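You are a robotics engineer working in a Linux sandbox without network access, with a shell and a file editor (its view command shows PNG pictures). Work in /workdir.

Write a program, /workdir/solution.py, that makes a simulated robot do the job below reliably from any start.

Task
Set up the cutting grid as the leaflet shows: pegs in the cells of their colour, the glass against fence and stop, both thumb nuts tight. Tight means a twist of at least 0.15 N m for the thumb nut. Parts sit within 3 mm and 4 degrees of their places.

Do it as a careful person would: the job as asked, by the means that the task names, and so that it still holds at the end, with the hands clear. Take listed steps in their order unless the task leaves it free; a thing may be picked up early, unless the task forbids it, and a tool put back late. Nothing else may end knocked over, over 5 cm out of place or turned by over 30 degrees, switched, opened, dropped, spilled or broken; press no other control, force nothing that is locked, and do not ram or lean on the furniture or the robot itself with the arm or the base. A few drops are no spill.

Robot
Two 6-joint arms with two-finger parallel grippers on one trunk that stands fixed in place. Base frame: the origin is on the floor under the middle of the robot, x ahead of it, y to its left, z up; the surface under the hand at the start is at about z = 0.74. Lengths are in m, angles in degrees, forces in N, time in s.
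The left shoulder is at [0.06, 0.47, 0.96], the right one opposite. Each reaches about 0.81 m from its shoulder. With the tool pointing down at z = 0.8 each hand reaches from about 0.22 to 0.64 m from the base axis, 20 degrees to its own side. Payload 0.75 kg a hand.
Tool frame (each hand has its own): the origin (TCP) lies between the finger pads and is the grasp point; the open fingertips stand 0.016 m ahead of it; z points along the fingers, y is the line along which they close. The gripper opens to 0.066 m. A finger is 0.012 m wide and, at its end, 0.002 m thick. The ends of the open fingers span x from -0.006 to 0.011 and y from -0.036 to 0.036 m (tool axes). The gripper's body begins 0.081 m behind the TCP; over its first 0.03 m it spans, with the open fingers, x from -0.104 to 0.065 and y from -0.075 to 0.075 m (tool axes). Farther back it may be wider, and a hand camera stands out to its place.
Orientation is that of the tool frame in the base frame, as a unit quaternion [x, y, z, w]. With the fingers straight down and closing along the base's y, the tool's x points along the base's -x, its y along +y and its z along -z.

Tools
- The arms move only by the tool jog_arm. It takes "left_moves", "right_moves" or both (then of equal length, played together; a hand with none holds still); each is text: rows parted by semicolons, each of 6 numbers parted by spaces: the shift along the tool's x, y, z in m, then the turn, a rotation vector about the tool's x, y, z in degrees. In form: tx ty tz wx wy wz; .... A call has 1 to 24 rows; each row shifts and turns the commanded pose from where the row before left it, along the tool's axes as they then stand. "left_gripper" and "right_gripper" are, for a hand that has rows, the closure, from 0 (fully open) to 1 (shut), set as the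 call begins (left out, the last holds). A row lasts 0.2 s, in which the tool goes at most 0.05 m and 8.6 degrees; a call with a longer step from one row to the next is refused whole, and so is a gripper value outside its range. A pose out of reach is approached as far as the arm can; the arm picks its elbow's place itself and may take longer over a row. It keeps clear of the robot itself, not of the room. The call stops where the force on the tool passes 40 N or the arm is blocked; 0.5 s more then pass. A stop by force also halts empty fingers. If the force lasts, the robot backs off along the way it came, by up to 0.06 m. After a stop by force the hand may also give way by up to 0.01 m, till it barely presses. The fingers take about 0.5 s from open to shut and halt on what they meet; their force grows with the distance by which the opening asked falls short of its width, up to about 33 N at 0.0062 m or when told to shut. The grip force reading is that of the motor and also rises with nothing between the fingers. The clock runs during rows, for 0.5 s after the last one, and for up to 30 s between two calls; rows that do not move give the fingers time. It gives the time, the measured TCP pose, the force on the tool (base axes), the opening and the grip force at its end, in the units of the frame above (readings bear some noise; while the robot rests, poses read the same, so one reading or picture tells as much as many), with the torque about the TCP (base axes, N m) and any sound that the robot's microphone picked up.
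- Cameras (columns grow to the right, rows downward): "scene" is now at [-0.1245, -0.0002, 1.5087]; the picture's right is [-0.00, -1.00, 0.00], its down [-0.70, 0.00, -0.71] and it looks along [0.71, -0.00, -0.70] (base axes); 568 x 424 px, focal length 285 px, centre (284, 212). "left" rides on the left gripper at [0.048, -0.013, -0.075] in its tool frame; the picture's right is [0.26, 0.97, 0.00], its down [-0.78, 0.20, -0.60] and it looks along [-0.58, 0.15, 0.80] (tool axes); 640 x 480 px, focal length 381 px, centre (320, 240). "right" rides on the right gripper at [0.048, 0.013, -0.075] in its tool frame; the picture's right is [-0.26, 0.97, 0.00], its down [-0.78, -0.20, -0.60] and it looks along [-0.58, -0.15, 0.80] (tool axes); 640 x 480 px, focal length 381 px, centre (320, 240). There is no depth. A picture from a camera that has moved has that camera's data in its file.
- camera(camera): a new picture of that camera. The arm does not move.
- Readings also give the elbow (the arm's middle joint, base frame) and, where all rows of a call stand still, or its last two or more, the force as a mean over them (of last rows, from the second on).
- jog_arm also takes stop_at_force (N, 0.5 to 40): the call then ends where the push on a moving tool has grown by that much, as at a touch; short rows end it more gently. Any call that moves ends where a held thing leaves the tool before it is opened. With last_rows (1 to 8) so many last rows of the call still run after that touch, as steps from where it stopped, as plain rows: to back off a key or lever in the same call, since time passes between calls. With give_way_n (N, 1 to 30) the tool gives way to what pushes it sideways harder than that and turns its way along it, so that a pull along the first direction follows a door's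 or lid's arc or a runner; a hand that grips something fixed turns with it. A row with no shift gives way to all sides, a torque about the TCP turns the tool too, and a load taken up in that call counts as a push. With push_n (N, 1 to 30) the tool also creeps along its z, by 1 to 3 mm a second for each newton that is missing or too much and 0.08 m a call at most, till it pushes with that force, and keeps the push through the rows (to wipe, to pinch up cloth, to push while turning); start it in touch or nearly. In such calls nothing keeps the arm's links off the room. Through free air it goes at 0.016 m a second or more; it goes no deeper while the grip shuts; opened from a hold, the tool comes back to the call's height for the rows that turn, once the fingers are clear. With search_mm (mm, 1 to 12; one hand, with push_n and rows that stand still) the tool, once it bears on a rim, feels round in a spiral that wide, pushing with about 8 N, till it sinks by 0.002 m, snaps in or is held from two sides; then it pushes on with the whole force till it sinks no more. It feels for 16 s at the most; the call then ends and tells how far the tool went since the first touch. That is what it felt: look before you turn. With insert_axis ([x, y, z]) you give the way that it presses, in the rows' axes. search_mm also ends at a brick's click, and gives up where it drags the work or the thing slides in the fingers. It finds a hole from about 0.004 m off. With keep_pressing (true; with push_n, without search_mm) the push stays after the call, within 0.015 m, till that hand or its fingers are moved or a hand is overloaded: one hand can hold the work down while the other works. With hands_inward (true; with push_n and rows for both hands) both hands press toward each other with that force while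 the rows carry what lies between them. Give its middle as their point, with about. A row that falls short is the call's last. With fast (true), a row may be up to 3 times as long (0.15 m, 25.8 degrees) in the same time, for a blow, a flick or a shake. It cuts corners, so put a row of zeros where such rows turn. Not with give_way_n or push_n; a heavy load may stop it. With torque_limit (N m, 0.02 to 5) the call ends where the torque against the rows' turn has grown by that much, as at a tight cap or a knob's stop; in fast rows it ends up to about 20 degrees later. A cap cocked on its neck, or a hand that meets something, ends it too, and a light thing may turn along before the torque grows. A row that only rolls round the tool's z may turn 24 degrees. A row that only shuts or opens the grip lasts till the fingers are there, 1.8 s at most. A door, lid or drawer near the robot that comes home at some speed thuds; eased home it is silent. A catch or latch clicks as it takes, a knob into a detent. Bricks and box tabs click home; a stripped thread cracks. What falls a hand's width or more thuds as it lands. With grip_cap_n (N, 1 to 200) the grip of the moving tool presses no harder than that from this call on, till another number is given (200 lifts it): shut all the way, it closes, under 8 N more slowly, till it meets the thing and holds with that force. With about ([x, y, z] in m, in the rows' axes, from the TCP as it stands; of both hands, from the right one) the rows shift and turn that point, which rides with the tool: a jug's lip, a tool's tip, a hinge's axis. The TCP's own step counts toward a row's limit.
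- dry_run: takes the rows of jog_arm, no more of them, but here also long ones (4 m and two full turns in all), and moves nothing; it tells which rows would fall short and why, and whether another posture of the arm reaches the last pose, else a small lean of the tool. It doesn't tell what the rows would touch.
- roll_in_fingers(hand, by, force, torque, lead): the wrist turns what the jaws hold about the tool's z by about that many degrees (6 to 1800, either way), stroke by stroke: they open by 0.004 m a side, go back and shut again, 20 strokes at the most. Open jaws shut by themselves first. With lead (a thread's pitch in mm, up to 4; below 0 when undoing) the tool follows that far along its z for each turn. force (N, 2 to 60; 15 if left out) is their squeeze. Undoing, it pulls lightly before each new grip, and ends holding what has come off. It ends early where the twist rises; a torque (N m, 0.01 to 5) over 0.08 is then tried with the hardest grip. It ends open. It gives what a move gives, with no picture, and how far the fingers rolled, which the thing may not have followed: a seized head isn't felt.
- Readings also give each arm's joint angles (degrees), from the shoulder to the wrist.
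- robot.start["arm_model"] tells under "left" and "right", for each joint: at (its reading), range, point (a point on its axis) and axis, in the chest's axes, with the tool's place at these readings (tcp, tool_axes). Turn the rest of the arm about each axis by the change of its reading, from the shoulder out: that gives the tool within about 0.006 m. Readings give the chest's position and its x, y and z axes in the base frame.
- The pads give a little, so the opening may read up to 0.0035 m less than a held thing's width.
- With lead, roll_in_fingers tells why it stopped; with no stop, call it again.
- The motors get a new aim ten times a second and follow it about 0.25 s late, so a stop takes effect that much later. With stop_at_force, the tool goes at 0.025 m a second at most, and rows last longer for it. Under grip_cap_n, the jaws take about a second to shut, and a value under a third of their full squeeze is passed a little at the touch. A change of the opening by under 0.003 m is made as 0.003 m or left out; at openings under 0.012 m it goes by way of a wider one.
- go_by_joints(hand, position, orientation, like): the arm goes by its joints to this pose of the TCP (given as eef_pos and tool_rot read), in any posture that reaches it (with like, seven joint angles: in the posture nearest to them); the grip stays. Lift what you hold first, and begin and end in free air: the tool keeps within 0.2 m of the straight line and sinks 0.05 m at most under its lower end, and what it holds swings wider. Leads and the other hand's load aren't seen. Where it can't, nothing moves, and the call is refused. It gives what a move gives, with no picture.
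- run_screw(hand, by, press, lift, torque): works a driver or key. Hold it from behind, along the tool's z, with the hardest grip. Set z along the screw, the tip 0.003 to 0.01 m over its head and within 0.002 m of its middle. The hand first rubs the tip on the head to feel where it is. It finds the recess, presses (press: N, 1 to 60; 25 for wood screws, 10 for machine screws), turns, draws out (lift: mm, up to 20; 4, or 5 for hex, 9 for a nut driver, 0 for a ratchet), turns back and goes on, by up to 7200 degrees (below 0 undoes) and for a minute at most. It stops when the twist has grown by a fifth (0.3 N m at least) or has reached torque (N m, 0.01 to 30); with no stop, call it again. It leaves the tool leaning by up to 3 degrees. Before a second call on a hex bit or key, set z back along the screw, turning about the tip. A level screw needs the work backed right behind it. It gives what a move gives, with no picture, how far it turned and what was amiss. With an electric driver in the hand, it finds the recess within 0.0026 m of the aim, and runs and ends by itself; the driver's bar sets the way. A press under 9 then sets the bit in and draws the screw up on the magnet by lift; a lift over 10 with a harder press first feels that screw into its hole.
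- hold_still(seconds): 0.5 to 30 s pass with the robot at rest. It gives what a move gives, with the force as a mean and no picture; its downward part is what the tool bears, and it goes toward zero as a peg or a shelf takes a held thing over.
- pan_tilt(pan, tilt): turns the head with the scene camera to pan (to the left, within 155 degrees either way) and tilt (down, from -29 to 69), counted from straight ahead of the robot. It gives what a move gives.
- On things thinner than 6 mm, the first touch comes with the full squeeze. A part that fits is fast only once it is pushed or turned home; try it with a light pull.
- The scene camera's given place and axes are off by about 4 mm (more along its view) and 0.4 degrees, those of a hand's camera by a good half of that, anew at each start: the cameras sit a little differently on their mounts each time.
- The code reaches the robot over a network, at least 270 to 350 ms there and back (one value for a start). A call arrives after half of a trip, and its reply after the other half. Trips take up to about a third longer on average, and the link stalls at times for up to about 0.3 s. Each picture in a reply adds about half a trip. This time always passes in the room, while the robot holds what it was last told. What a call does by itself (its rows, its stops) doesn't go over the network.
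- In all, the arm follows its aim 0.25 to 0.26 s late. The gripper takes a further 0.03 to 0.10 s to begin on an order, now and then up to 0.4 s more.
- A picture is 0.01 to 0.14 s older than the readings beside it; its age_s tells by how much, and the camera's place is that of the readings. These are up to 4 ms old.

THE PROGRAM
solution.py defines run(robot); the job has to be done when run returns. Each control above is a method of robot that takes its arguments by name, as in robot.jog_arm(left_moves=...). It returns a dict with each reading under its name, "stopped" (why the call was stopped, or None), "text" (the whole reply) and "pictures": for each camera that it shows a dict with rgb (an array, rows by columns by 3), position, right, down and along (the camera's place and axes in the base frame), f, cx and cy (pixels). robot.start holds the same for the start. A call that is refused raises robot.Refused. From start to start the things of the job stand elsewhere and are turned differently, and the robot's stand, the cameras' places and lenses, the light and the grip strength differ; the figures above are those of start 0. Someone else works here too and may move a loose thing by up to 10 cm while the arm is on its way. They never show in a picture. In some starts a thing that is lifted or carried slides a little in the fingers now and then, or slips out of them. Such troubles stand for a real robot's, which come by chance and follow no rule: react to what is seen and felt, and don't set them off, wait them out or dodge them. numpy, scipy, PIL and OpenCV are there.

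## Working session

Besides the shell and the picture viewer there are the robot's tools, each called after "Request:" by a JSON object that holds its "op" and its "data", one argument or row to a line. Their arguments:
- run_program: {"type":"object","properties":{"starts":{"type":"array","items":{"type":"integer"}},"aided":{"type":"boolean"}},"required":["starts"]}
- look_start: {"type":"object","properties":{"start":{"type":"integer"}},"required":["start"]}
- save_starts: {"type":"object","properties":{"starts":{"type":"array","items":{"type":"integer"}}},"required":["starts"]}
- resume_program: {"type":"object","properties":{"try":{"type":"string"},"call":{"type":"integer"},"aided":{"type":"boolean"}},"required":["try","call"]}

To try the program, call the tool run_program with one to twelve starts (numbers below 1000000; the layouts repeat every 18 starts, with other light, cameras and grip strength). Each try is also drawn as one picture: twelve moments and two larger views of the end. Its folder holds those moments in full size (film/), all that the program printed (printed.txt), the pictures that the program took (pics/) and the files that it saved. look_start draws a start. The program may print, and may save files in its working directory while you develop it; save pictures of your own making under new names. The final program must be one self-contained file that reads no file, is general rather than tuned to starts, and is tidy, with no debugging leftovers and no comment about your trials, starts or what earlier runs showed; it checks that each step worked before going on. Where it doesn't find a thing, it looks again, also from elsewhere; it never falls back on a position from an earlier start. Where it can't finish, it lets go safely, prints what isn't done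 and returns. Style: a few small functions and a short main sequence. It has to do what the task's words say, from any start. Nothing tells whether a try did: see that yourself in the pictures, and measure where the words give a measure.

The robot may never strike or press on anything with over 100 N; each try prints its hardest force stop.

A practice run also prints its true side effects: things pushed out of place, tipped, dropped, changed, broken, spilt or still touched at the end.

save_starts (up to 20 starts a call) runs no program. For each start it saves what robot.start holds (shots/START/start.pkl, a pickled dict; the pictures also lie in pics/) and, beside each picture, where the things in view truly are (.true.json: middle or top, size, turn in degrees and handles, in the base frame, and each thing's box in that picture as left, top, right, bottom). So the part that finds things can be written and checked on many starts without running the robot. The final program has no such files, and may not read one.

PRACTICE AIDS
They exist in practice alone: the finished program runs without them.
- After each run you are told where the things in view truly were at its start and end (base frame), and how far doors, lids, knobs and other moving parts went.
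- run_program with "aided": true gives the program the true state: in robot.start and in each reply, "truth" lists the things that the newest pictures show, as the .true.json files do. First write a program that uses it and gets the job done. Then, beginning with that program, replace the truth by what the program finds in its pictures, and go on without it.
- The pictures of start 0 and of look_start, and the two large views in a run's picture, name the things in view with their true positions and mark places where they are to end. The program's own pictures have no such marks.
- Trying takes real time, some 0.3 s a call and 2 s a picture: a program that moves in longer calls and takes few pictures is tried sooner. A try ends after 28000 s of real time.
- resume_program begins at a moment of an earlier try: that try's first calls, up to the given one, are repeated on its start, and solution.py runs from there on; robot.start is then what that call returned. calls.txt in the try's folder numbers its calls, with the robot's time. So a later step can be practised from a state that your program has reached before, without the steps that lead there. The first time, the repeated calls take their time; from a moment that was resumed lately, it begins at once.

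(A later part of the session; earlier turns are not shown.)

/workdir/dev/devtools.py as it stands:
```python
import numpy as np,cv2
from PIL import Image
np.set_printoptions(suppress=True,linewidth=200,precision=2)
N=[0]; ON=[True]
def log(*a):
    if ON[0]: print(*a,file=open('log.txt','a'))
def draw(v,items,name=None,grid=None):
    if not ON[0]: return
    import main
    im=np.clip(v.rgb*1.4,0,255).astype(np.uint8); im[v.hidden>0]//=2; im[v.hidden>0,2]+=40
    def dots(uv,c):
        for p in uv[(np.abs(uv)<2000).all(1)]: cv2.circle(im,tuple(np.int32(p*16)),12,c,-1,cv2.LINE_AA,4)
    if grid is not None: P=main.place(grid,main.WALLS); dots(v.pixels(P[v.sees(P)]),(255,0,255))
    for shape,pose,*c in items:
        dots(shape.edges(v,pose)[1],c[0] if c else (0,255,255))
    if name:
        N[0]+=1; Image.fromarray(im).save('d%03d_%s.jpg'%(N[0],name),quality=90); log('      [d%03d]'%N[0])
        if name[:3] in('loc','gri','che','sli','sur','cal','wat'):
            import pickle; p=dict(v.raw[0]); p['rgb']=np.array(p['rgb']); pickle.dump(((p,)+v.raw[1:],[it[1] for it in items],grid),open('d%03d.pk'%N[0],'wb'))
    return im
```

```bash
cd /workdir/dev; cat src/g_*.py src/h_*.py src/i_*.py
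```

```text
# ---------------------------------------------------------------- handling parts

TIPS = {"stop": 13.5 * MM, "fence": 13 * MM, "foot": 12.5 * MM, "glass": -2.3 * MM, "bar": 5 * MM, "nut": 5.5 * MM}
FLATS = 0.0262                                           # a nut gripped off its flats reads narrower
SHADES = {"bar": 1, "nut": -1}                           # grey parts that are brighter or darker than the grid
UNITS = np.array([MM] * 3 + [DEG] * 3)  #DEV


def lattice(radius, step):
    span = np.arange(-radius, radius + step / 2, step)
    return np.array([(x, y, 0) for x in span for y in span])


def along_sight(pose, eye, heights):
    """The poses at these heights that look like this one from the eye, the nearest first."""
    sight = pose[:3, 3] - eye
    return [shifted(pose, sight * lift / sight[2]) for lift in sorted(np.array(heights) - pose[2, 3], key=abs)]


def locate(view, kind, guesses, radius, turn, loose=True):
    """Pose of a part near one of these guesses. A long, loose one may lie at another height, or aslant."""
    like, fits = view.like(SHAPES[kind].colour), []
    if kind in SHADES:
        like = like * np.clip(0.55 + 3 * SHADES[kind] * (view.light + 0.1), 0.3, 1)
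    for guess in guesses:
        shape = SHAPES[kind].body if TABLE + 0.003 < guess[2, 3] < DECK - 0.005 else SHAPES[kind]
        poses = [guess @ flat(0, 0, 0, a * turn) for a in np.linspace(-1, 1, 7 + 6 * int(turn > 20 * DEG))]
        pose, _ = refine(view, shape, search(view, shape, like, poses, lattice(radius, radius / 12))[0])
        pose, _ = search(view, shape, like, [pose], np.outer(np.linspace(-0.25, 0.25, 91) * shape.size[0], pose[:3, 0]))
        for free in (False, True)[:1 + (loose and shape.size[0] > 0.05)]:
            pose, share = refine(view, shape, pose, free)
            contrast = search(view, shape, like, [pose], np.zeros((1, 3)))[1]
            trust = 0.03 if share > 0.85 and kind != "fence" else -0.2
            fits += [(share + contrast + free * trust, share, contrast, pose)] * int(pose[2, 3] > TABLE - 0.005)
    _, share, contrast, pose = max(fits, key=lambda fit: fit[0])
    log('  locate', kind, round(contrast, 2), round(share, 2), gap(pose, guesses[0]) / UNITS, 'z', round((pose[2, 3] - TABLE) / MM, 1)); draw(view, [(shape, pose)], 'loc_' + kind)  #DEV
    if contrast < 0.25 or share < 0.4:
        raise Trouble(f"the {kind} is not where it was seen")
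    return pose


class Held:
    """A part that the fingers have just closed on: they centre it and turn it square."""

    def __init__(self, arm, kind, pose):
        self.arm, self.kind, self.shape, self.width = arm, kind, SHAPES[kind], arm.width
        view = arm.look()
        hold = inverse(view.tool) @ pose
        side = hold[:3, np.abs(hold[1, :2]).argmax()]
        square = np.cross(side * np.sign(side[1]), [0, 1, 0]) * (kind != "nut")
        self.hold = frame((hold[0, 3], 0, hold[2, 3]), nudge(np.r_[0, 0, 0, square])[:3, :3] @ hold[:3, :3])
        self.origin, self.row = view.tool @ self.hold, self.far_end(view, 0, 12)
        log('  gripped', kind, self.width, gap(self.hold, hold) / UNITS, 'row', self.row); draw(view, [(self.shape, self.pose)], 'grip_' + kind)  #DEV

    @property
    def pose(self):
        return self.arm.pose @ self.hold

    def solids(self):
        return [place(self.pose, solid) for solid in self.shape.solids]

    def far_end(self, view, around, reach):
        """Picture rows by which the end that points away from the camera lies beyond its place."""
        _, uv, normals, _ = self.shape.edges(view, view.tool @ self.hold)
        end = normals[:, 1] > 0.75
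        shifts, found = find_edges(view, self.shape.colour, uv[end] + [0, around], normals[end], reach)
        shifts = shifts[found] / normals[end][found, 1]
        return around + np.median(shifts) if len(shifts) > 0.4 * end.sum() else np.nan

    def in_place(self, view):
        """Whether the part still sits as gripped. A nut is followed by its hole."""
        if self.kind == "nut":
            hole, depth = find_hole(view, view.tool @ self.hold)
            self.hold[0, 3] = place(inverse(view.tool), hole)[0]
            log('  hole', place(inverse(view.tool), hole) / MM, round(depth, 2))  #DEV
            return depth > 0.2 and abs(self.hold[0, 3]) < 0.004
        log('  in hand', self.kind, self.arm.width, round(self.far_end(view, self.row, 6) - self.row, 2) if self.row == self.row else None)  #DEV
        return abs(self.row) < 7 and abs(self.far_end(view, self.row, 6) - self.row) < 4

    def look(self):
        view = self.arm.look()
        if abs(self.arm.width - self.width) > 0.003 or not self.in_place(view):
            draw(view, [(self.shape, self.pose)], 'slid_' + self.kind)  #DEV
            raise Trouble(f"the {self.kind} has slipped in the fingers")
        return view

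    def tool_for(self, pose, height=0.0):
        return shifted(pose, height * UP) @ inverse(self.hold)


def grasp_pose(kind, turn, pitch=0.0, along=0.0):
    """Tool pose in the part's frame, with the lower corner of the fingertips at its height."""
    lift = max(HEEL * np.sin(pitch), TOE * np.sin(pitch))
    tips = frame((0.008 * np.sin(pitch), 0, TIPS[kind] + lift), pointing(0, pitch))
    return flat(along, 0, 0, turn) @ tips @ frame((0, 0, -TIP))


def span_of(kind, grasp):
    """Width of the part between the fingers."""
    return SHAPES[kind].size[0 if kind != "nut" and abs(grasp[0, 1]) > 0.7 else 1]


def lower(arm, pose, heights):
    """Settle on a pose from above, in ever finer steps."""
    for height in heights:
        if height > 0.004:
            arm.move(shifted(pose, height * UP), step=0.008)
        else:
            arm.trim(shifted(pose, height * UP))


def gentle_force(arm):
    """Force reading at which the hovering tool would press lightly."""
    return np.clip(arm.force[2], 2, 5) + 3.5


def press(arm, level, force):
    """Sink in small steps until the TCP is at that level or the tool reads that force."""
    for _ in range(12):
        left = arm.pose[2, 3] - level
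        if left < 0.3 * MM or arm.force[2] > force:
            return
        arm.sink(np.clip(0.7 * left, MM, 3 * MM))
        log('   press', round((arm.pose[2, 3] - level) / MM, 1), arm.force)  #DEV


def centre_nut(arm):
    """Grip the nut crosswise until two grips in a row have met its flats, which centres it."""
    for _ in range(4):
        on_flats = arm.width > FLATS
        arm.grip(0.036)
        arm.roll(arm.aim[5] - np.sign(arm.aim[5]) * (90 if on_flats else 105) * DEG)
        arm.grip(0, rows=6)
        log('  cross grip', on_flats, arm.width)  #DEV
        if on_flats and arm.width > FLATS:
            return


def pick_up(bench, arm, kind, guesses, grasp):
    """Measure the part from close by, grip it and lift it."""
    width = span_of(kind, grasp)
    arm.go(shifted(guesses[0] @ grasp, 0.075 * UP), within=1)
    arm.go(shifted(guesses[0] @ grasp, 0.045 * UP), within=0.003)
    pose = locate(bench.look_past(arm), kind, guesses, 0.008, 3 * DEG)
    tool = shifted(pose @ grasp, np.clip(bench.clash(pose @ grasp, width) - 0.3 * MM, 0, 0.004) * UP)
    arm.grip(width + 0.018)
    for height in (0.02, 0.012, 0.012):
        lower(arm, tool, (height, 0.007, 0.003))
        press(arm, tool[2, 3] + 0.0005, gentle_force(arm))
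        log('  at grasp', gap(arm.pose, tool) / UNITS, arm.force, 'raised', round((tool - pose @ grasp)[2, 3] / MM, 1))  #DEV
        miss = np.abs(gap(arm.pose, tool)[:3])
        if np.max(miss / [2.5, 2.5, 1.5]) < MM:
            break
        if miss[2] > 0.008:
            raise Trouble(f"the fingers do not get down to the {kind}")
    arm.grip(0, rows=6)
    if kind == "nut" and grasp[2, 2] < -0.999:
        centre_nut(arm)
        pose = frame((*(arm.pose @ frame((0, 0, TIP)))[:2, 3], pose[2, 3]), pose[:3, :3])
    if abs(arm.width - width + 0.0007) > 0.002:
        log('  width', arm.width)  #DEV
        raise Trouble(f"the fingers did not get the {kind}")
    arm.held = Held(arm, kind, pose)
    arm.move(shifted(arm.pose, 0.03 * UP), step=0.01)
    arm.held.look()
    return arm.held


def set_down(held, pose):
    """Put the part down on this spot."""
    arm = held.arm
    rise(arm)
    arm.go(held.tool_for(pose, 0.05))
    lower(arm, held.tool_for(pose), (0.02, 0.008))
    press(arm, held.tool_for(pose)[2, 3], gentle_force(arm) - 1)
    let_go(arm)


# ---------------------------------------------------------------- sliding the grid

def measure_grid(bench, arm, point=(0, 0, 0), height=TABLE + 0.14, cells=1):
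    """Look at a point of the grid from above and update the grid's pose."""
    rise(arm)
    arm.go(viewpoint(arm, place(bench.grid, point), height), within=1)
    view = arm.look()
    grid = fit_grid(view, bench.grid, bench.solids(), cells)
    draw(view, [], 'grid', grid)  #DEV
    if grid is None:
        raise Trouble("the grid is not where it was seen")
    bench.grid = grid
    return view


def follow_grid(bench, view, solids=(), near=False):
    """Update the grid's pose from a close picture. If it is not near, the picture has to confirm it."""
    grid = fit_grid(view, bench.grid, bench.solids() + list(solids), near=near)
    spot = place(inverse(bench.grid), view.tool[:3, 3]) * [1, 1, 0]
    if grid is not None and norm(place(grid, spot) - place(bench.grid, spot)) < 0.005:
        bench.grid = grid
    elif not near:
        raise Trouble("the grid is not where it was seen")


def wall_grasp(i, j, turn):
    """Tool pose in the grid's frame, leaning so that a corner of each finger dips in beside this cell."""
    return flat(*cell(i, j), turn) @ frame((-0.003, 0, -0.0045), pointing(0, 25 * DEG)) @ frame((-HEEL, 0, -TIP))


def slide_grid(bench, arm, grasp, shift):
    """Take the grid by two of its walls and slide it over the table."""
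    measure_grid(bench, arm)
    arm.grip(0.034)
    arm.go(shifted(bench.grid @ grasp, 0.07 * UP), within=1)
    arm.go(shifted(bench.grid @ grasp, 0.035 * UP))
    follow_grid(bench, arm.look())
    pose = bench.grid @ grasp
    lower(arm, pose, (0.02, 0.009))
    press(arm, pose[2, 3], gentle_force(arm))
    log('  in cell', gap(arm.pose, pose) / UNITS, arm.force)  #DEV
    if arm.pose[2, 3] > pose[2, 3] + 0.002:
        raise Trouble("the fingers did not get into the grid")
    arm.grip(0, rows=6)
    if abs(arm.width - PITCH - WALL) > 0.004:
        raise Trouble("the fingers did not get the grid")
    before = arm.pose
    arm.move(shifted(before, shift), step=0.008)
    log('  slid', arm.width, gap(arm.pose, shifted(before, shift)) / UNITS, arm.force)  #DEV
    moved = arm.pose @ inverse(before) @ bench.grid
    bench.grid = flat(*moved[:2, 3], DECK, yaw_of(moved))
    let_go(arm, 0.01)


# ---------------------------------------------------------------- fitting parts

PLACES = {"stop": flat(-0.117, 0, -0.01, 90 * DEG), "fence": flat(-0.081, -0.045, -0.01),
          "foot 1": flat(0, 0.081, -0.01), "foot 2": flat(0, -0.081, -0.01),
          "glass": flat(-0.023, -0.011, 0), "bar": flat(0, 0, 0.004, 90 * DEG),
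          "nut 1": flat(0, 0.081, 0.018), "nut 2": flat(0, -0.081, 0.018)}
ENTRY = {"stop": 0.01, "fence": 0.01, "foot": 0.01, "bar": 0.013, "nut": 0.007}   # first touch above the place
THREAD = 0.001                                           # lead of the studs
TIGHT, FIRM = 0.24, 0.28                                 # N m as read, with the wrist's friction: needed, and aimed at


def kind_of(name):
    return name.split()[0]


def watch(bench, held, target, near=True):
    """Measure part and grid in one picture; the part's x, y and yaw off its target, in grid axes."""
    view = held.look()
    follow_grid(bench, view, held.solids(), near)
    miss = gap(inverse(bench.grid) @ held.pose, target)
    log('  miss', miss / UNITS, held.arm.force); draw(view, [(held.shape, held.pose), (held.shape, bench.grid @ target, (255, 255, 0))], 'watch_' + held.kind, bench.grid)  #DEV
    return miss[[0, 1, 5]]


def approach(bench, held, target):
    """Carry the part to some millimetres above its target."""
    rise(held.arm)
    held.arm.go(held.tool_for(bench.grid @ target, max(TRAVEL - held.tool_for(bench.grid @ target)[2, 3], 0.05)), within=1)
    held.arm.go(held.tool_for(bench.grid @ target, 0.035))
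    watch(bench, held, target, near=False)
    lower(held.arm, held.tool_for(bench.grid @ target), (0.018, 0.007))
    watch(bench, held, target)


def steer(bench, held, target):
    """Bring the part to just above its target."""
    approach(bench, held, target)
    lower(held.arm, held.tool_for(bench.grid @ target), (0.004, 0.003))
    for _ in range(3):
        miss = watch(bench, held, target)
        if norm(miss[:2]) + abs(miss[2]) * held.shape.size[0] / 2 < 0.6 * MM:
            break
        held.arm.trim(held.tool_for(bench.grid @ target, 0.002))


def insert(bench, held, target):
    """Lower pegs or holes into their mates, circling as long as they bear on the rim."""
    arm = held.arm
    steer(bench, held, target @ flat(0, 0, ENTRY[held.kind]))
    level, force = held.tool_for(bench.grid @ target)[2, 3], gentle_force(arm)
    depth = arm.pose[2, 3] - level - ENTRY[held.kind] + 0.004
    for radius in (1.7, 2.5, 4, 5.5, 7, 8.5):
        arm.circle((radius - 1) * MM, (radius + 1) * MM, (0.6 + 0.25 * radius) * DEG, depth)
        log('   circled', gap(inverse(bench.grid @ target) @ held.pose, np.eye(4)) / UNITS, arm.force)  #DEV
        press(arm, level - 0.002, force)
        if arm.pose[2, 3] < level + 0.0035:
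            return let_go(arm)
        depth = MM
    raise Trouble(f"the {held.kind} does not go in")


def glass_gap(x, y, yaw):
    """Widest gap at the stop or along the fence, for a glass that far off its place."""
    return max(x, y - 0.085 * yaw, y - 0.008 * yaw)


def lay_glass(bench, held, target):
    """Lower the glass clear of fence and stop, swing it against both and set it down."""
    arm, clear = held.arm, 0.004
    tips = max(-place(inverse(held.hold), [(HEEL, 0, TIP), (TOE, 0, TIP)])[:, 2].min(), 0)
    swing = nudge(np.array([0, 0, 0, 1, -1, 0]) * clear / (arm.links[2] + TIP))[:3, :3]
    approach(bench, held, frame(target[:3, 3] + (clear, clear, tips + 0.002), swing @ target[:3, :3]))
    for push, height in ((0, 4.5), (1, 3), (2, 2), (2.5, 2)):
        arm.trim(held.tool_for(bench.grid @ shifted(target, np.array([-push, -push / 2, height]) * MM + tips * UP)))
        follow_grid(bench, arm.look(), held.solids(), near=True)
        log('  miss', gap(inverse(bench.grid) @ held.pose, target) / UNITS, arm.force)  #DEV
    press(arm, held.tool_for(bench.grid @ target, tips + 0.0005)[2, 3], gentle_force(arm) - 1.5)
    let_go(arm, 0.008)


def regrip(arm, angle, level):
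    """Take the nut whose underside is at this level anew, with the wrist turned back to this angle."""
    arm.grip(0.046, rows=3)
    arm.roll(angle)
    view = arm.look()
    hole, depth = find_hole(view, frame((*view.tool[:2, 3], level)), 0.009)
    aside = (hole - place(view.tool, (0, 0, TIPS["nut"])))[:2]
    above = view.tool[2, 3] - level - TIPS["nut"] - TIP
    log('  regrip', aside / MM, round(above / MM, 1), round(depth, 2))  #DEV
    if depth < 0.2:
        raise Trouble("the nut is not between the fingers")
    if norm(aside) > 2.5 * MM or above < -MM:
        arm.sink(0.7 * min(above, 0), (*aside * (norm(aside) > 2.5 * MM), 0))
    arm.grip(0)
    if arm.width < 0.022:
        raise Trouble("the nut got out of the fingers")


def tighten(arm, seat):
    """Twist the nut on in small steps until it is firm; whether it has borne the torque that is asked for."""
    regrip(arm, -60 * DEG, seat)
    twists, borne = [0, 0], 0
    while len(twists) < 12 and borne < FIRM:
        arm.roll(arm.aim[5] + 5 * DEG)
        twists.append(arm.robot.hold_still(seconds=1)[arm.side + "_ft_torque"][2])
        borne = max(borne, np.mean(twists[-3:]))
    log('  twists', twists[2:], arm.width, round((arm.aim - arm.q)[5] / DEG, 2))  #DEV
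    return borne > TIGHT


def has_caught(bench, held):
    """Pull lightly on the nut and sway it: once its thread has caught, the grid sways along."""
    arm, spots = held.arm, []
    across = 0.003 * spin(2, arm.q[0])[:2, 1]
    follow_grid(bench, arm.look(), held.solids(), near=True)
    arm.move(shifted(arm.pose, 0.002 * UP))
    for share in (1, -2):
        arm.sink(0, (*share * across, 0))
        follow_grid(bench, arm.look(), held.solids(), near=True)
        spots.append((inverse(bench.grid) @ held.pose)[:2, 3])
    arm.sink(0, (*across, 0))
    log('  sway', round(norm(spots[0] - spots[1]) / MM, 1))  #DEV
    return norm(spots[0] - spots[1]) < 0.003


def start_nut(bench, held, target):
    """Set the nut on its stud and turn it until the thread has caught."""
    arm = held.arm
    target = target @ flat(0, 0, ENTRY["nut"], arm.joints(held.tool_for(bench.grid @ target))[5] + 60 * DEG)
    for _ in range(3):
        steer(bench, held, target)
        level, force = held.tool_for(bench.grid @ target, -0.003)[2, 3], gentle_force(arm)
        for _ in range(2):
            press(arm, level, force)
            log('  on stud', (arm.pose[2, 3] - level) / MM - 3, arm.force)  #DEV
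            arm.circle(0, 0.002, 0)
            arm.roll(arm.aim[5] + 90 * DEG, step=10 * DEG)
        log('  started', (arm.pose[2, 3] - level) / MM - 3, arm.force, arm.width)  #DEV
        level = arm.pose[2, 3]
        if has_caught(bench, held):
            press(arm, level, force)
            return let_go(arm)
        arm.roll(-100 * DEG)
    raise Trouble("the nut does not go on its stud")


def screw(arm, target, height):
    """Run a nut down from this height stroke by stroke and tighten it."""
    seat, sweep = target[2, 3], 120 * DEG
    tool = frame(target[:3, 3] + (height + TIPS["nut"] + TIP) * UP, pointing(arm.bearing(target[:3, 3]) + sweep))
    arm.go(shifted(tool, 0.04 * UP), within=0.003)
    lower(arm, tool, (0.02, 0.008, 0.003))
    for _ in range(14):
        regrip(arm, -sweep, seat + height)
        ran = arm.roll(sweep, step=10.1 * DEG, torque_limit=0.13)
        height = max(height - THREAD * sweep / np.pi, 0) * ran
        log('  stroke', ran, round(arm.q[5] / DEG + 120), round(height / MM, 1), arm.width, arm.twist)  #DEV
        if not ran and tighten(arm, seat):
            return let_go(arm)
    raise Trouble("the nut does not get tight")


def nut_height(view, target):
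    """How high above its seat the picture shows the nut on this stud."""
    hole, depth = find_hole(view, shifted(target, 0.003 * UP), 0.009)
    ray = view.camera[:3, 3] - hole
    off = hole + ray * ((target[:2, 3] - hole[:2]) @ ray[:2]) / (ray[:2] @ ray[:2]) - place(target, 0.016 * UP)
    log('  CHECK nut', round(depth, 2), off / MM); draw(view, [(SHAPES['nut'], shifted(target, off))], 'check')  #DEV
    if depth < 0.2 or norm(off[:2]) > 2.5 * MM or not -0.003 < off[2] < 0.011:
        raise Trouble("the nut is not on its stud")
    return off[2]


def verify(view, kind, target):
    """Complain unless the picture shows the part at its target."""
    if kind == "nut":
        nut_height(view, target)
        return
    pose, share = refine(view, SHAPES[kind], target) if kind == "bar" else (locate(view, kind, [target], 0.008, 3 * DEG, loose=False), 1)
    miss = gap(inverse(target) @ pose, np.eye(4))[[0, 1, 5]]
    log('  CHECK', kind, round(share, 2), miss / [MM, MM, DEG]); draw(view, [(SHAPES[kind], pose)], 'check') if kind == 'bar' else None  #DEV
    if share < 0.5 or norm(miss[:2]) > 2.5 * MM or abs(miss[2]) > 3.5 * DEG or (kind == "glass" and glass_gap(*miss) > 1.3 * MM):
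        raise Trouble(f"the {kind} does not sit right")


def finish(bench):
    """Check the part that was fitted last, and tighten it if it is a nut."""
    name, arm = bench.seated[-1], bench.fitter

    def look():
        return measure_grid(bench, arm, PLACES[name][:3, 3], TRAVEL + 0.02, cells=0), bench.grid @ PLACES[name]

    view, target = look()
    try:
        verify(view, kind_of(name), target)
    except Trouble:
        bench.seated, bench.fitter = bench.seated[:-1], None
        bench.misfit = None if kind_of(name) == "nut" else (name, target, arm)
        raise
    if kind_of(name) == "nut":
        screw(arm, target, max(nut_height(view, target), 0))
        if nut_height(*look()) > 2.5 * MM:
            raise Trouble("the nut is not down")
    bench.fitter = None
```

```bash
cd /workdir/dev; cat src/j_*.py src/k_*.py
```

```text
# ---------------------------------------------------------------- the table as the head sees it

GRID = Shape("grey", [box(*2 * GRID_HALF / MM, -16, 0)], rounding=0)
REST = TABLE + 0.018                                     # where the glass lies at first
SPACING = 0.005
MAP = np.array([[(x, y, TABLE) for y in np.arange(-0.65, 0.65, SPACING)] for x in np.arange(0.15, 0.85, SPACING)])
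BODY = np.array([(x, y, -0.081) for x in (-0.104, -0.02, 0.065) for y in (-0.085, 0, 0.085)])


def on_grid(grid, point, margin=0.0):
    return bool((np.abs(place(inverse(grid), point)[:2]) < GRID_HALF + margin).all())


def find_grid(view):
    """The grid by its outline, turned as its coloured cells say; None if it doesn't show."""
    like, shifts = 1 - view.like("table"), lattice(0.36, 0.012)
    pose, contrast = search(view, GRID, like, [flat(0.44, 0, DECK, yaw * DEG) for yaw in range(0, 180, 6)],
                            shifts[np.abs(shifts[:, 0]) < 0.18], 0.014)
    if contrast < 0.6:
        return None
    pose, _ = search(view, GRID, like, [pose @ flat(0, 0, 0, yaw * DEG) for yaw in range(-4, 5)],
                     lattice(0.012, 0.002), 0.004)

    def unlikeness(grid):
        return sum(view.sample(view.unlike[colour], place(grid, cell(*ij) + lattice(0.008, 0.004))).min()
                   for colour in ("red", "yellow") for ij in MARKED[colour])

    return min(pose, pose @ flat(0, 0, 0, np.pi), key=unlikeness)


def likeness(view, kind):
    """Map of how much each pixel of a far picture looks like this kind of part."""
    if kind == "nut":
        light = cv2.morphologyEx(view.light, cv2.MORPH_CLOSE, np.ones((3, 3)))
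        dark = np.minimum(cv2.dilate(light, view.disk(0.05)), 0) - light
        like = np.clip(4 * dark - 1.1, 0, 1) * np.clip(view.like("grey") + view.like("table"), 0, 1)
        return np.minimum(like, grow(cv2.morphologyEx(like, cv2.MORPH_OPEN, view.disk(0.0205)), 1))
    if kind == "bar":
        light = cv2.morphologyEx(view.light, cv2.MORPH_OPEN, np.ones_like(view.disk(0.01)))
        return view.like("grey") * np.clip(4 * light + 0.8, 0, 1)
    return view.like(SHAPES[kind].colour)


def find_parts(view, kind, allowed, grid):
    """Poses of the parts of this kind among the allowed pixels, the clearest first."""
    shape, like, found = SHAPES[kind], likeness(view, kind) * allowed, []
    _, _, stats, centres = cv2.connectedComponentsWithStats(np.uint8(like > 0.5))
    for area, uv in zip(stats[1:, cv2.CC_STAT_AREA], centres[1:, None]):
        height = DECK if on_grid(grid, view.ground(uv, DECK)[0]) else REST if kind == "glass" else TABLE
        guess = flat(*view.ground(uv, height + 0.7 * shape.size[2])[0, :2], height)
        if 0.25 < area / view.cover([place(guess, solid) for solid in shape.solids]).sum() < 3:
            poses = [guess @ flat(0, 0, 0, yaw * DEG) for yaw in range(0, 1 if kind == "nut" else 180, 6)]
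            pose, contrast = search(view, shape, like, poses, lattice(0.012, 0.002), 0.003)
            found += [(contrast + (height != DECK), pose)] * int(contrast > 0.42)
    log('  scene', kind, [(p[:2, 3].round(3), round(float(c), 2)) for c, p in found])  #DEV
    return [pose for _, pose in sorted(found, key=lambda f: -f[0])]


def on_map(layer, points):
    return pick(layer, (points[..., 1::-1] - MAP[0, 0, 1::-1]) / SPACING)


class Bench:
    """What is known of the table: the grid, the parts seated on it, the loose ones and the free room."""

    def __init__(self, robot):
        self.robot, self.arms = robot, [Arm(robot, side) for side in ("left", "right")]
        self.grid, self.seated, self.loose = None, [], []
        self.fitter = None                               # the arm that has yet to check what it fitted
        self.misfit = None                               # the job of refitting a part that failed its check
        self.doubted = []                                # spots where a closer look showed no part
        self.bias = np.zeros(3)

    def solids(self, kinds=SHAPES):
        return [place(self.grid @ PLACES[name], solid) for name in self.seated if kind_of(name) in kinds
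                for solid in SHAPES[kind_of(name)].solids]

    def nearest(self, pose):
        return min(self.arms, key=lambda arm: norm(pose[:3, 3] - arm.shoulder))

    def overview(self):
        """A picture from the head with both arms out of the way, and the grid's pose in it."""
        for arm in self.arms:
            park(arm)
        for pan, tilt in ((0, 52), (12, 46), (-12, 58)):
            self.robot.pan_tilt(pan=pan, tilt=tilt)
            reply = self.robot.camera(camera="scene")
            picture = reply["pictures"]["scene"]
            import dbg; dbg.report(reply)  #DEV
            view = View(picture, shifted(camera_pose(picture), self.bias), white_level(picture))
            if (grid := find_grid(view)) is not None:
                return view, grid
        raise Trouble("the grid is not in sight")

    def calibrate(self):
        """Calibrate the arms on the grid, and the head's camera on what they measured."""
        _, seen = self.overview()
        self.grid = calibrate(self.arms, seen)
        self.bias += self.grid[:3, 3] - seen[:3, 3]

    def parts_in(self, view, kind, blocked):
        """The loose parts of this kind on the table or the grid, outside the blocked pixels."""
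        marks = [place(self.grid, cell(*ij) + lattice(0.01, 0.02)) for ij in MARKED.get(SHAPES[kind].colour, [])]
        allowed = blocked + cv2.dilate(view.cover(marks + self.solids([kind])), view.disk(0.01)) == 0
        self.eye = view.camera[:3, 3]
        return [(kind, pose) for pose in find_parts(view, kind, allowed, self.grid)
                if (self.edge < pose[0, 3] < 0.8 or on_grid(self.grid, pose[:3, 3]))
                and sum(norm((pose[:3, 3] - spot)[:2]) < 0.012 for spot in self.doubted) < 2]

    def survey(self):
        """Find the grid, the table's near edge and the loose parts in the head's picture."""
        view, seen = self.overview()
        log('  survey', (gap(seen, self.grid) / UNITS)[[0, 1, 5]])  #DEV
        if norm(place(seen, GRID.solids[0]) - place(self.grid, GRID.solids[0])).max() > 0.018:
            self.grid = seen
        grid = view.cover([place(self.grid, GRID.solids[0])] + self.solids())
        other = cv2.morphologyEx(np.uint8(view.like("table") < 0.5), cv2.MORPH_CLOSE, np.ones((3, 3)))
        large = cv2.morphologyEx(other & ~grid, cv2.MORPH_OPEN, view.disk(0.073))
        self.edge = MAP[np.argmax((pick(other, view.pixels(MAP), 0) == 0).mean(1) > 0.3), 0, 0]
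        missing = [kind_of(name) for name in PLACES if name not in self.seated]
        self.loose = [part for kind in SHAPES if kind in missing
                      for part in self.parts_in(view, kind, grow(large, 1))[:missing.count(kind)]]
        parts = [place(pose, solid) for kind, pose in self.loose if kind != "glass" for solid in SHAPES[kind].solids]
        self.map_table(view, other, large, grow(grid, 3), grow(view.cover(parts), 3))
        draw(view, [(SHAPES[k], p) for k, p in self.loose] + [(GRID, self.grid)], 'survey')  #DEV

    def scan(self, kind):
        """Look for a part all over the table with the hands' cameras."""
        for arm in self.arms:
            for x, y in ((0.35, 0.45), (0.58, 0.35), (0.58, 0.05), (0.33, 0.1)):
                arm.go(viewpoint(arm, np.array([x, arm.sign * y, TABLE]), TABLE + 0.2), within=1)
                view = arm.look()
                found = [(kind, pose) for _, pose in self.parts_in(view, kind, view.hidden)
                         if on_map(self.heights, pose[None, :3, 3]) < TABLE + 0.03]
                draw(view, [(SHAPES[k], p) for k, p in found], 'scan')  #DEV
                if found:
                    self.loose += found[:1]
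                    return park(arm)
            park(arm)
        raise Trouble(f"the {kind} is not in sight")

    def map_table(self, view, other, large, grid, parts):
        """Map the room around each spot, what is in the way and how high the leaflet leans."""
        other, large, grid, parts = (pick(mask, view.pixels(MAP), 0) > 0 for mask in (other, large, grid, parts))
        beyond = MAP[..., 0] > self.edge + 0.025
        self.room = cv2.distanceTransform(np.uint8(~(other | grid | parts)), cv2.DIST_L2, 5) * SPACING
        fixed = cv2.morphologyEx(np.uint8(other & beyond & ~grid & ~parts), cv2.MORPH_OPEN, np.ones((2, 2)))
        self.fixed = MAP[cv2.morphologyEx(fixed, cv2.MORPH_GRADIENT, np.ones((2, 2))) > 0]
        self.heights = TABLE + 1.4 * SPACING * np.cumsum(grow(np.uint8(large & beyond & ~grid), 2), 0)

    def look_past(self, arm):
        """A picture from this hand in which the pegged parts on the grid count as hiding things."""
        view = arm.look()
        view.hidden |= grow(view.cover(self.solids(("stop", "fence", "foot"))), 3)
        return view

    def clash(self, tool, width):
        """How far the fingertips, open around this width, would reach into the table, the grid or its parts."""
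        half, to_grid = width / 2 + 0.009, inverse(self.grid)
        tips = place(to_grid @ tool, np.r_[corners((TOE, -half, TIP), (HEEL, half, TIP)),
                                           corners((TOE, -width / 2, TIP), (HEEL, width / 2, TIP))])
        floor = np.full(len(tips), TABLE - DECK)
        for solid in GRID.solids + [place(to_grid, solid) for solid in self.solids()]:
            over = ((tips > solid.min(0) - 0.001) & (tips < solid.max(0) + 0.001))[:, :2].all(1)
            floor[over] = np.maximum(floor[over], solid[:, 2].max())
        return max(np.max(floor - tips[:, 2]), 0)

    def headroom(self, tool):
        """How far the gripper's body stays above the leaflet."""
        points = place(tool, BODY)
        return np.min(points[:, 2] - on_map(self.heights, points))


# ---------------------------------------------------------------- planning

FARTHEST = 0.56                                          # an arm that reaches farther is too straight for fine work
LEAN = {"stop": 10, "fence": 10, "foot": 10, "glass": 30, "bar": 20, "nut": 0}   # most pitch for fitting, degrees


def strain(arm, points, margin=0.0):
    """How far these points lie outside the range in which the arm does fine work."""
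    return (np.maximum(norm((points - arm.shoulder)[..., :2]) - FARTHEST + margin, 0)
            + np.maximum(arm.least_x() + 0.006 + margin - points[..., 0], 0))


def choose_job(bench, names):
    """The hardest of these places, with the part and the arm that suit it best."""
    def effort(name, pose, arm):
        there, here = (norm((p[:3, 3] - arm.shoulder)[:2]) for p in (bench.grid @ PLACES[name], pose))
        return there + 0.1 * here + 5 * max(here - FARTHEST, 0) * (arm is not bench.nearest(pose))

    if not any(kind == kind_of(name) for kind, _ in bench.loose for name in names):
        bench.scan(kind_of(names[0]))
    jobs = [min(options, key=lambda job: effort(*job)) for name in names
            if (options := [(name, pose, arm) for kind, pose in bench.loose if kind == kind_of(name) for arm in bench.arms])]
    return max(jobs, key=lambda job: effort(*job))


def in_the_way(grid, shift, points):
    """For each point: whether the sliding grid would come too close to it."""
    local = place(inverse(grid), points - np.linspace(0, 1, 9)[:, None, None] * shift)
    distance = (np.abs(local[..., :2]) - GRID_HALF).max(-1)
    return distance.min(0) < np.minimum(distance[0], 0.025) - 0.003


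def plan_slide(bench, name, part, arm):
    """The shift that brings this place, and the next ones if it can, within reach; and the parts in its way."""
    shifts = lattice(0.24, 0.008)
    others = [(kind, pose) for kind, pose in bench.loose if pose is not part]
    costs = 0.1 * norm(shifts) + 5 * strain(arm, (bench.grid @ PLACES[name])[:3, 3] + shifts, 0.015)
    for k, later in enumerate(n for n in PLACES if n != name and n not in bench.seated):
        arms = [bench.nearest(pose) for kind, pose in others if kind == kind_of(later)] or bench.arms
        strains = np.min([strain(a, (bench.grid @ PLACES[later])[:3, 3] + shifts, 0.01) for a in arms], 0)
        costs += 1.5 * 0.7**k * np.minimum(strains, 0.02)
    overhang = bench.edge - 0.015 - place(bench.grid, GRID.solids[0])[:, 0].min()
    good = (strain(arm, (bench.grid @ PLACES[name])[:3, 3] + shifts, 0.004) == 0) & (shifts[:, 0] > min(overhang, -MM))
    movable = [(kind, pose) for kind, pose in bench.loose if kind != "glass" and not on_grid(bench.grid, pose[:3, 3])]
    plans = []
    for cost, shift in zip(costs[good], shifts[good]):
        if not in_the_way(bench.grid, shift, bench.fixed).any():
            blocking = [(kind, pose) for kind, pose in movable
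                        if in_the_way(bench.grid, shift, place(pose, SHAPES[kind].points[::8])).any()]
            plans.append((cost + 0.05 * len(blocking), shift, blocking))
    if not plans:
        raise Trouble("there is no room to slide the grid within reach")
    return min(plans, key=lambda plan: plan[0])[1:]


def choose_walls(bench, shift):
    """The arm and the free cell by which the grid slides most easily."""
    parts = [(kind_of(name), bench.grid @ PLACES[name]) for name in bench.seated] + bench.loose
    taken = np.concatenate([place(pose, SHAPES[kind].points) for kind, pose in parts])[:, :2]
    grasps = [wall_grasp(i, j, turn * DEG) for i in range(1, COLUMNS - 1) for j in range(1, ROWS - 1)
              if norm(taken - place(bench.grid, cell(i, j))[:2]).min() > 0.036 for turn in range(0, 360, 90)]

    def comfort(option):
        arm, tool = option[0], bench.grid @ option[1]
        return min(arm.ease(tool), arm.ease(shifted(tool, shift)), 20 * DEG) - 0.5 * norm(option[1][:2, 3])

    return max(itertools.product(bench.arms, grasps), key=comfort)


def grasps_of(kind):
    """Ways to take a part, each with what speaks against it and the turns of its place that it fits."""
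    turns = {"nut": range(0, 360, 30), "foot": range(0, 360, 90), "stop": range(0, 360, 90)}.get(kind, (0, 180))
    offsets = {"fence": (-14, -30), "glass": (-10, 10, -25, 25, -40, 40), "bar": (0, -20, 20, -40, 40)}.get(kind, (0,))
    for turn, pitch, offset in itertools.product(turns, range(-30, 50, 10), offsets):
        along = offset * MM * np.cos(turn * DEG)
        fits = abs(pitch) <= LEAN[kind] and (kind == "nut" or turn % 180 == 0)
        flips = [0] if kind == "nut" else [0 if along > 0 else np.pi] if kind == "glass" else [0, np.pi]
        yield grasp_pose(kind, turn * DEG, pitch * DEG, along), abs(pitch) / 10 + (offset / 25)**2, flips * fits


def choose_grasp(bench, arm, kind, pose, target=None):
    """The best grasp, and the target as it suits that grasp; None if the part has to be set down nearer first."""
    def awkwardness(tool):
        q = arm.joints(tool)
        return (max(45 - q[2] / DEG, 0)**2 / 60 + 100 * max(0.04 - bench.headroom(tool), 0) + 0.2 * abs(q[5])
                + (1000 * (0.1 - arm.ease(tool)) if arm.ease(tool) < 0 else 0))

    options = []
    for grasp, cost, flips in grasps_of(kind):
        cost += awkwardness(pose @ grasp) + min(bench.clash(pose @ grasp, span_of(kind, grasp)) / MM, 20)
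        options.append((cost + (50 if kind == "glass" else 3), grasp, None))
        for turned in [target @ flat(0, 0, 0, flip) for flip in flips if target is not None]:
            options.append((cost + (kind != "nut") * awkwardness(bench.grid @ turned @ grasp), grasp, turned))
    cost, grasp, target = min(options, key=lambda option: option[0])
    log('  grasp', round(cost, 1), 'along', round(grasp[0, 3], 3), 'pitch', round(np.arccos(-grasp[2, 2]) / DEG), arm.joints(pose @ grasp) / DEG, None if target is None else arm.joints(bench.grid @ target @ grasp) / DEG, round(bench.headroom(pose @ grasp), 3))  #DEV
    if cost > 50:
        raise Trouble(f"the {kind} is out of reach")
    return grasp, target


def free_spot(bench, held):
    """A clear spot within good reach on the arm's side of the table, off the grid's way."""
    arm, (length, width, _) = held.arm, held.shape.size
    spots, spine = MAP[::3, ::3].reshape(-1, 3), np.outer(np.linspace(-0.5, 0.5, 9), (length - width, 0, 0))
    costs = (norm(spots[:, :2] - (0.42, arm.sign * 0.48)) + 3 * strain(arm, spots, 0.02)
             + np.maximum(0.12 - (np.abs(place(inverse(bench.grid), spots)[:, :2]) - GRID_HALF).max(1), 0))
    options = []
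    for heading in range(-90, 91, 15):
        turned = flat(0, 0, 0, heading * DEG - yaw_of(inverse(held.hold) @ DOWN))
        rooms = on_map(bench.room, spots[:, None] + place(turned, spine)).min(1) - width / 2
        options += [(cost + 10 * max(0.035 - room, 0) + abs(heading) / 2000, shifted(turned, spot))
                    for spot, cost, room in zip(spots, costs, rooms) if room > 0.012 and cost < 0.6]
    for _, pose in sorted(options, key=lambda option: option[0]):
        if arm.ease(held.tool_for(pose)) > 3 * DEG and bench.headroom(held.tool_for(pose)) > 0.03:
            return pose
    return held.origin


# ---------------------------------------------------------------- the job

STAGES = (["stop", "fence"], ["foot 1", "foot 2"], ["glass"], ["bar"], ["nut 1", "nut 2"])
LEVELS = {"stop": (0, -10), "fence": (0, -10), "foot": (0, -10),   # mm above the grid at which a part may rest
          "glass": (0, 16), "bar": (2, 17), "nut": (-4, 2)}


def fetch(bench, arm, kind, pose, target=None):
    """Look at a part from above and pick it up; also the target as it suits the grasp."""
    heights = [] if on_grid(bench.grid, pose[:3, 3]) else [TABLE] + [REST] * (kind == "glass")
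    if on_grid(bench.grid, pose[:3, 3], SHAPES[kind].size[0] / 2 - 0.014):
        heights += [DECK + level * MM for level in LEVELS[kind]]
    rise(arm)
    arm.go(viewpoint(arm, pose[:3, 3]), within=1)
    view, turn = bench.look_past(arm), (30 if kind in ("stop", "foot") else 15) * DEG
    bench.doubted.append(pose[:3, 3])
    pose = locate(view, kind, along_sight(pose, bench.eye, heights), 0.03, turn)
    bench.doubted.pop()
    grasp, target = choose_grasp(bench, arm, kind, pose, target)
    guesses = along_sight(flat(*pose[:3, 3], yaw_of(pose)), view.camera[:3, 3], heights)
    return pick_up(bench, arm, kind, [pose] * (gap(pose, guesses[0]) != 0).any() + guesses, grasp), target


def put_aside(bench, held):
    """Put the part on a free spot, or the glass back where it lay flat."""
    rested = held.kind == "glass" and held.origin[2, 2] > np.cos(2.5 * DEG)
    log('===== aside', held.kind, rested, None if rested else free_spot(bench, held)[:2, 3])  #DEV
    set_down(held, held.origin if rested else free_spot(bench, held))


def empty_hands(bench):
    """Put down what is still carried and take both arms away."""
    for arm in bench.arms:
        if arm.held and arm.width > 0.008:
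            put_aside(bench, arm.held)
        park(arm)


def bring_grid(bench, name, part, arm):
    """Slide the grid so that the arm reaches this place, or first clear a part out of its way."""
    shift, blocking = plan_slide(bench, name, part, arm)
    log('===== slide', shift, 'from', bench.grid[:2, 3].round(3), 'blocking', [k for k, _ in blocking])  #DEV
    if blocking:
        kind, pose = blocking[0]
        put_aside(bench, fetch(bench, bench.nearest(pose), kind, pose)[0])
    else:
        slide_grid(bench, *choose_walls(bench, shift), shift)


def advance(bench, stage):
    """Look at the table and take one step toward filling the places of this stage."""
    empty_hands(bench)
    bench.survey()
    if bench.fitter:
        name, part, arm = bench.seated[-1], None, bench.fitter
    else:
        name, part, arm = bench.misfit or choose_job(bench, [name for name in stage if name not in bench.seated])
    bench.misfit = None
    log('===== job', name, arm.side, None if part is None else part[:2, 3].round(3), (bench.grid @ PLACES[name])[:2, 3].round(3))  #DEV
    if strain(arm, (bench.grid @ PLACES[name])[:3, 3]) > 0:
        return bring_grid(bench, name, part, arm)
    measure_grid(bench, arm)
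    if not bench.fitter:
        held, target = fetch(bench, arm, kind_of(name), part, PLACES[name])
        if target is None:
            return put_aside(bench, held)
        {"glass": lay_glass, "nut": start_nut}.get(held.kind, insert)(bench, held, target)
        bench.seated, bench.fitter = bench.seated + [name], arm
    finish(bench)


def persist(bench, step, done):
    """Repeat a step until it is done or has failed too often."""
    troubles = 0
    for _ in range(32):
        if done() or troubles > 11:
            break
        try:
            step()
        except (Trouble, ValueError, bench.robot.Refused) as trouble:
            print("Trouble:", trouble)
            import traceback; log('TROUBLE', trouble, '' if isinstance(trouble, Trouble) else traceback.format_exc())  #DEV
            troubles += 1
    return done()


def run(robot):
    bench = Bench(robot)
    going = persist(bench, bench.calibrate, lambda: bench.grid is not None)
    for stage in STAGES:
        import dbg; dbg.save(bench, stage)  #DEV
        going = going and persist(bench, lambda: advance(bench, stage),
                                  lambda: set(stage) <= set(bench.seated) and not bench.fitter)
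    persist(bench, lambda: empty_hands(bench), lambda: all(arm.parked for arm in bench.arms))
    bench.overview()  #DEV
    left = [name for name in PLACES if name not in bench.seated] + bench.seated[-1:] * bool(bench.fitter)
    print("Not done: " + ", ".join(left) if left else "The cutting grid is set up.")
```

```bash
cd /workdir/dev; echo '{"seed":2,"drops":{"fence":0,"glass":4,"bar":4},"fit":0.35,"stages":4}' > h1.json; cat /workdir/solution.py; cat ls_; cat lx; cat dbg.py
```

```text
import sys; sys.path.insert(0,'/workdir/dev')
from h1 import run
#!/bin/bash
# short log: ls_ RUN [start]
grep -E 'TRUTH|=====|TROUBLE|CHECK|SAVED|  grasp|started|twists|survey' /workdir/runs/$1_start${2:-*}/log.txt | cut -c1-${W:-170}
#!/bin/bash
# lx RUN START PATTERN BEFORE AFTER [nth]: log around the nth match
f=/workdir/runs/$1_start$2/log.txt
awk '/^      \[d/{printf " %s",$1;next}{printf "\n%s",$0}' $f > /tmp/lx.txt
n=$(grep -n -E "$3" /tmp/lx.txt | sed -n "${6:-1}p" | cut -d: -f1)
sed -n "$((n>$4?n-$4:1)),$((n+$5))p" /tmp/lx.txt | cut -c1-${W:-150}
"""dev helpers: keep every view, draw fits"""
import sys,pickle,os; sys.path.insert(0,'/workdir/dev')
import main
from main import *
from PIL import Image
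np.set_printoptions(suppress=True,linewidth=200,precision=2)
U=np.array([MM]*3+[DEG]*3)
NAME={'squaring fence':'fence','glass stop':'stop','bar foot':'foot','long teal glass strip':'glass','guide bar':'bar','thumb nut':'nut','waffle cutting grid':'grid','strip rest':'rest','cutting grid leaflet':'leaflet'}
def tpose(t):
    k=NAME[t['name']]
    return k,flat(*t['centre'][:2],t['foot_top_z'][k=='grid'],(t['yaw']+(90 if k in('stop','bar') else 0))*DEG)
N=[0]
def draw(v,items,name=None,grid=None):
    im=np.clip(v.rgb*1.4,0,255).astype(np.uint8); im[v.hidden>0]//=2; im[v.hidden>0,2]+=40
    def dots(uv,c):
        for p in uv[(np.abs(uv)<2000).all(1)]: cv2.circle(im,tuple(np.int32(p*16)),12,c,-1,cv2.LINE_AA,4)
    if grid is not None: P=place(grid,WALLS); dots(v.pixels(P[v.sees(P)]),(255,0,255))
    for shape,pose,*c in items:
        pts,n,r,rim=shape.edges(v,pose); dots(v.pixels(place(pose,pts)),c[0] if c else (0,255,255))
    if name:
        N[0]+=1; Image.fromarray(im).save('d%03d_%s.jpg'%(N[0],name),quality=90)
    return im
def savecal(arms,grid,path): pickle.dump(([(a.offsets,a.mount,a.play) for a in arms],grid),open(path,'wb'))
def loadcal(arms,path):
    c,grid=pickle.load(open(path,'rb'))
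    for a,x in zip(arms,c): a.offsets,a.mount,a.play=x
    return grid
from devtools import log
LAST=[None]
def report(reply):
    if 'truth' not in reply: return
    TT=[t for t in reply['truth'] if t['name'] in NAME]; T=[tpose(t) for t in TT]; g=[p for k,p in T if k=='grid']
    if not g: return
    out=[]
    for (k,p),t in zip(T,TT):
        r=inverse(g[0])@p
        if k=='grid': out.append('grid(%.0f %.0f %.0f)'%(p[0,3]/MM,p[1,3]/MM,yaw_of(p)/DEG))
        elif k not in('leaflet',) and (abs(r[:2,3])<GRID_HALF).all(): out.append('%s[%.0f %.0f %.0f %.0f]'%(k,*r[:3,3]/MM,wrap(yaw_of(r),np.pi/2)/DEG))
        if t['tilt']>2 and k!='leaflet': out.append('TILT %s %s at %s'%(k,t['tilt'],t['centre']))
    log('TRUTH',*out)
def save(bench,stage):
    r=bench.robot; bench.robot=None
    for a in bench.arms: a.robot=None
    pickle.dump(bench,open('%s.pkl'%stage[0].split()[0],'wb')); bench.robot=r
    for a in bench.arms: a.robot=r
    log('SAVED',stage,'t',r.hold_still(seconds=.5)['t'])
def load(robot,name):
    s=pickle.load(open(name,'rb')); s.robot=robot
    for a in s.arms: a.robot=robot
    return s
```

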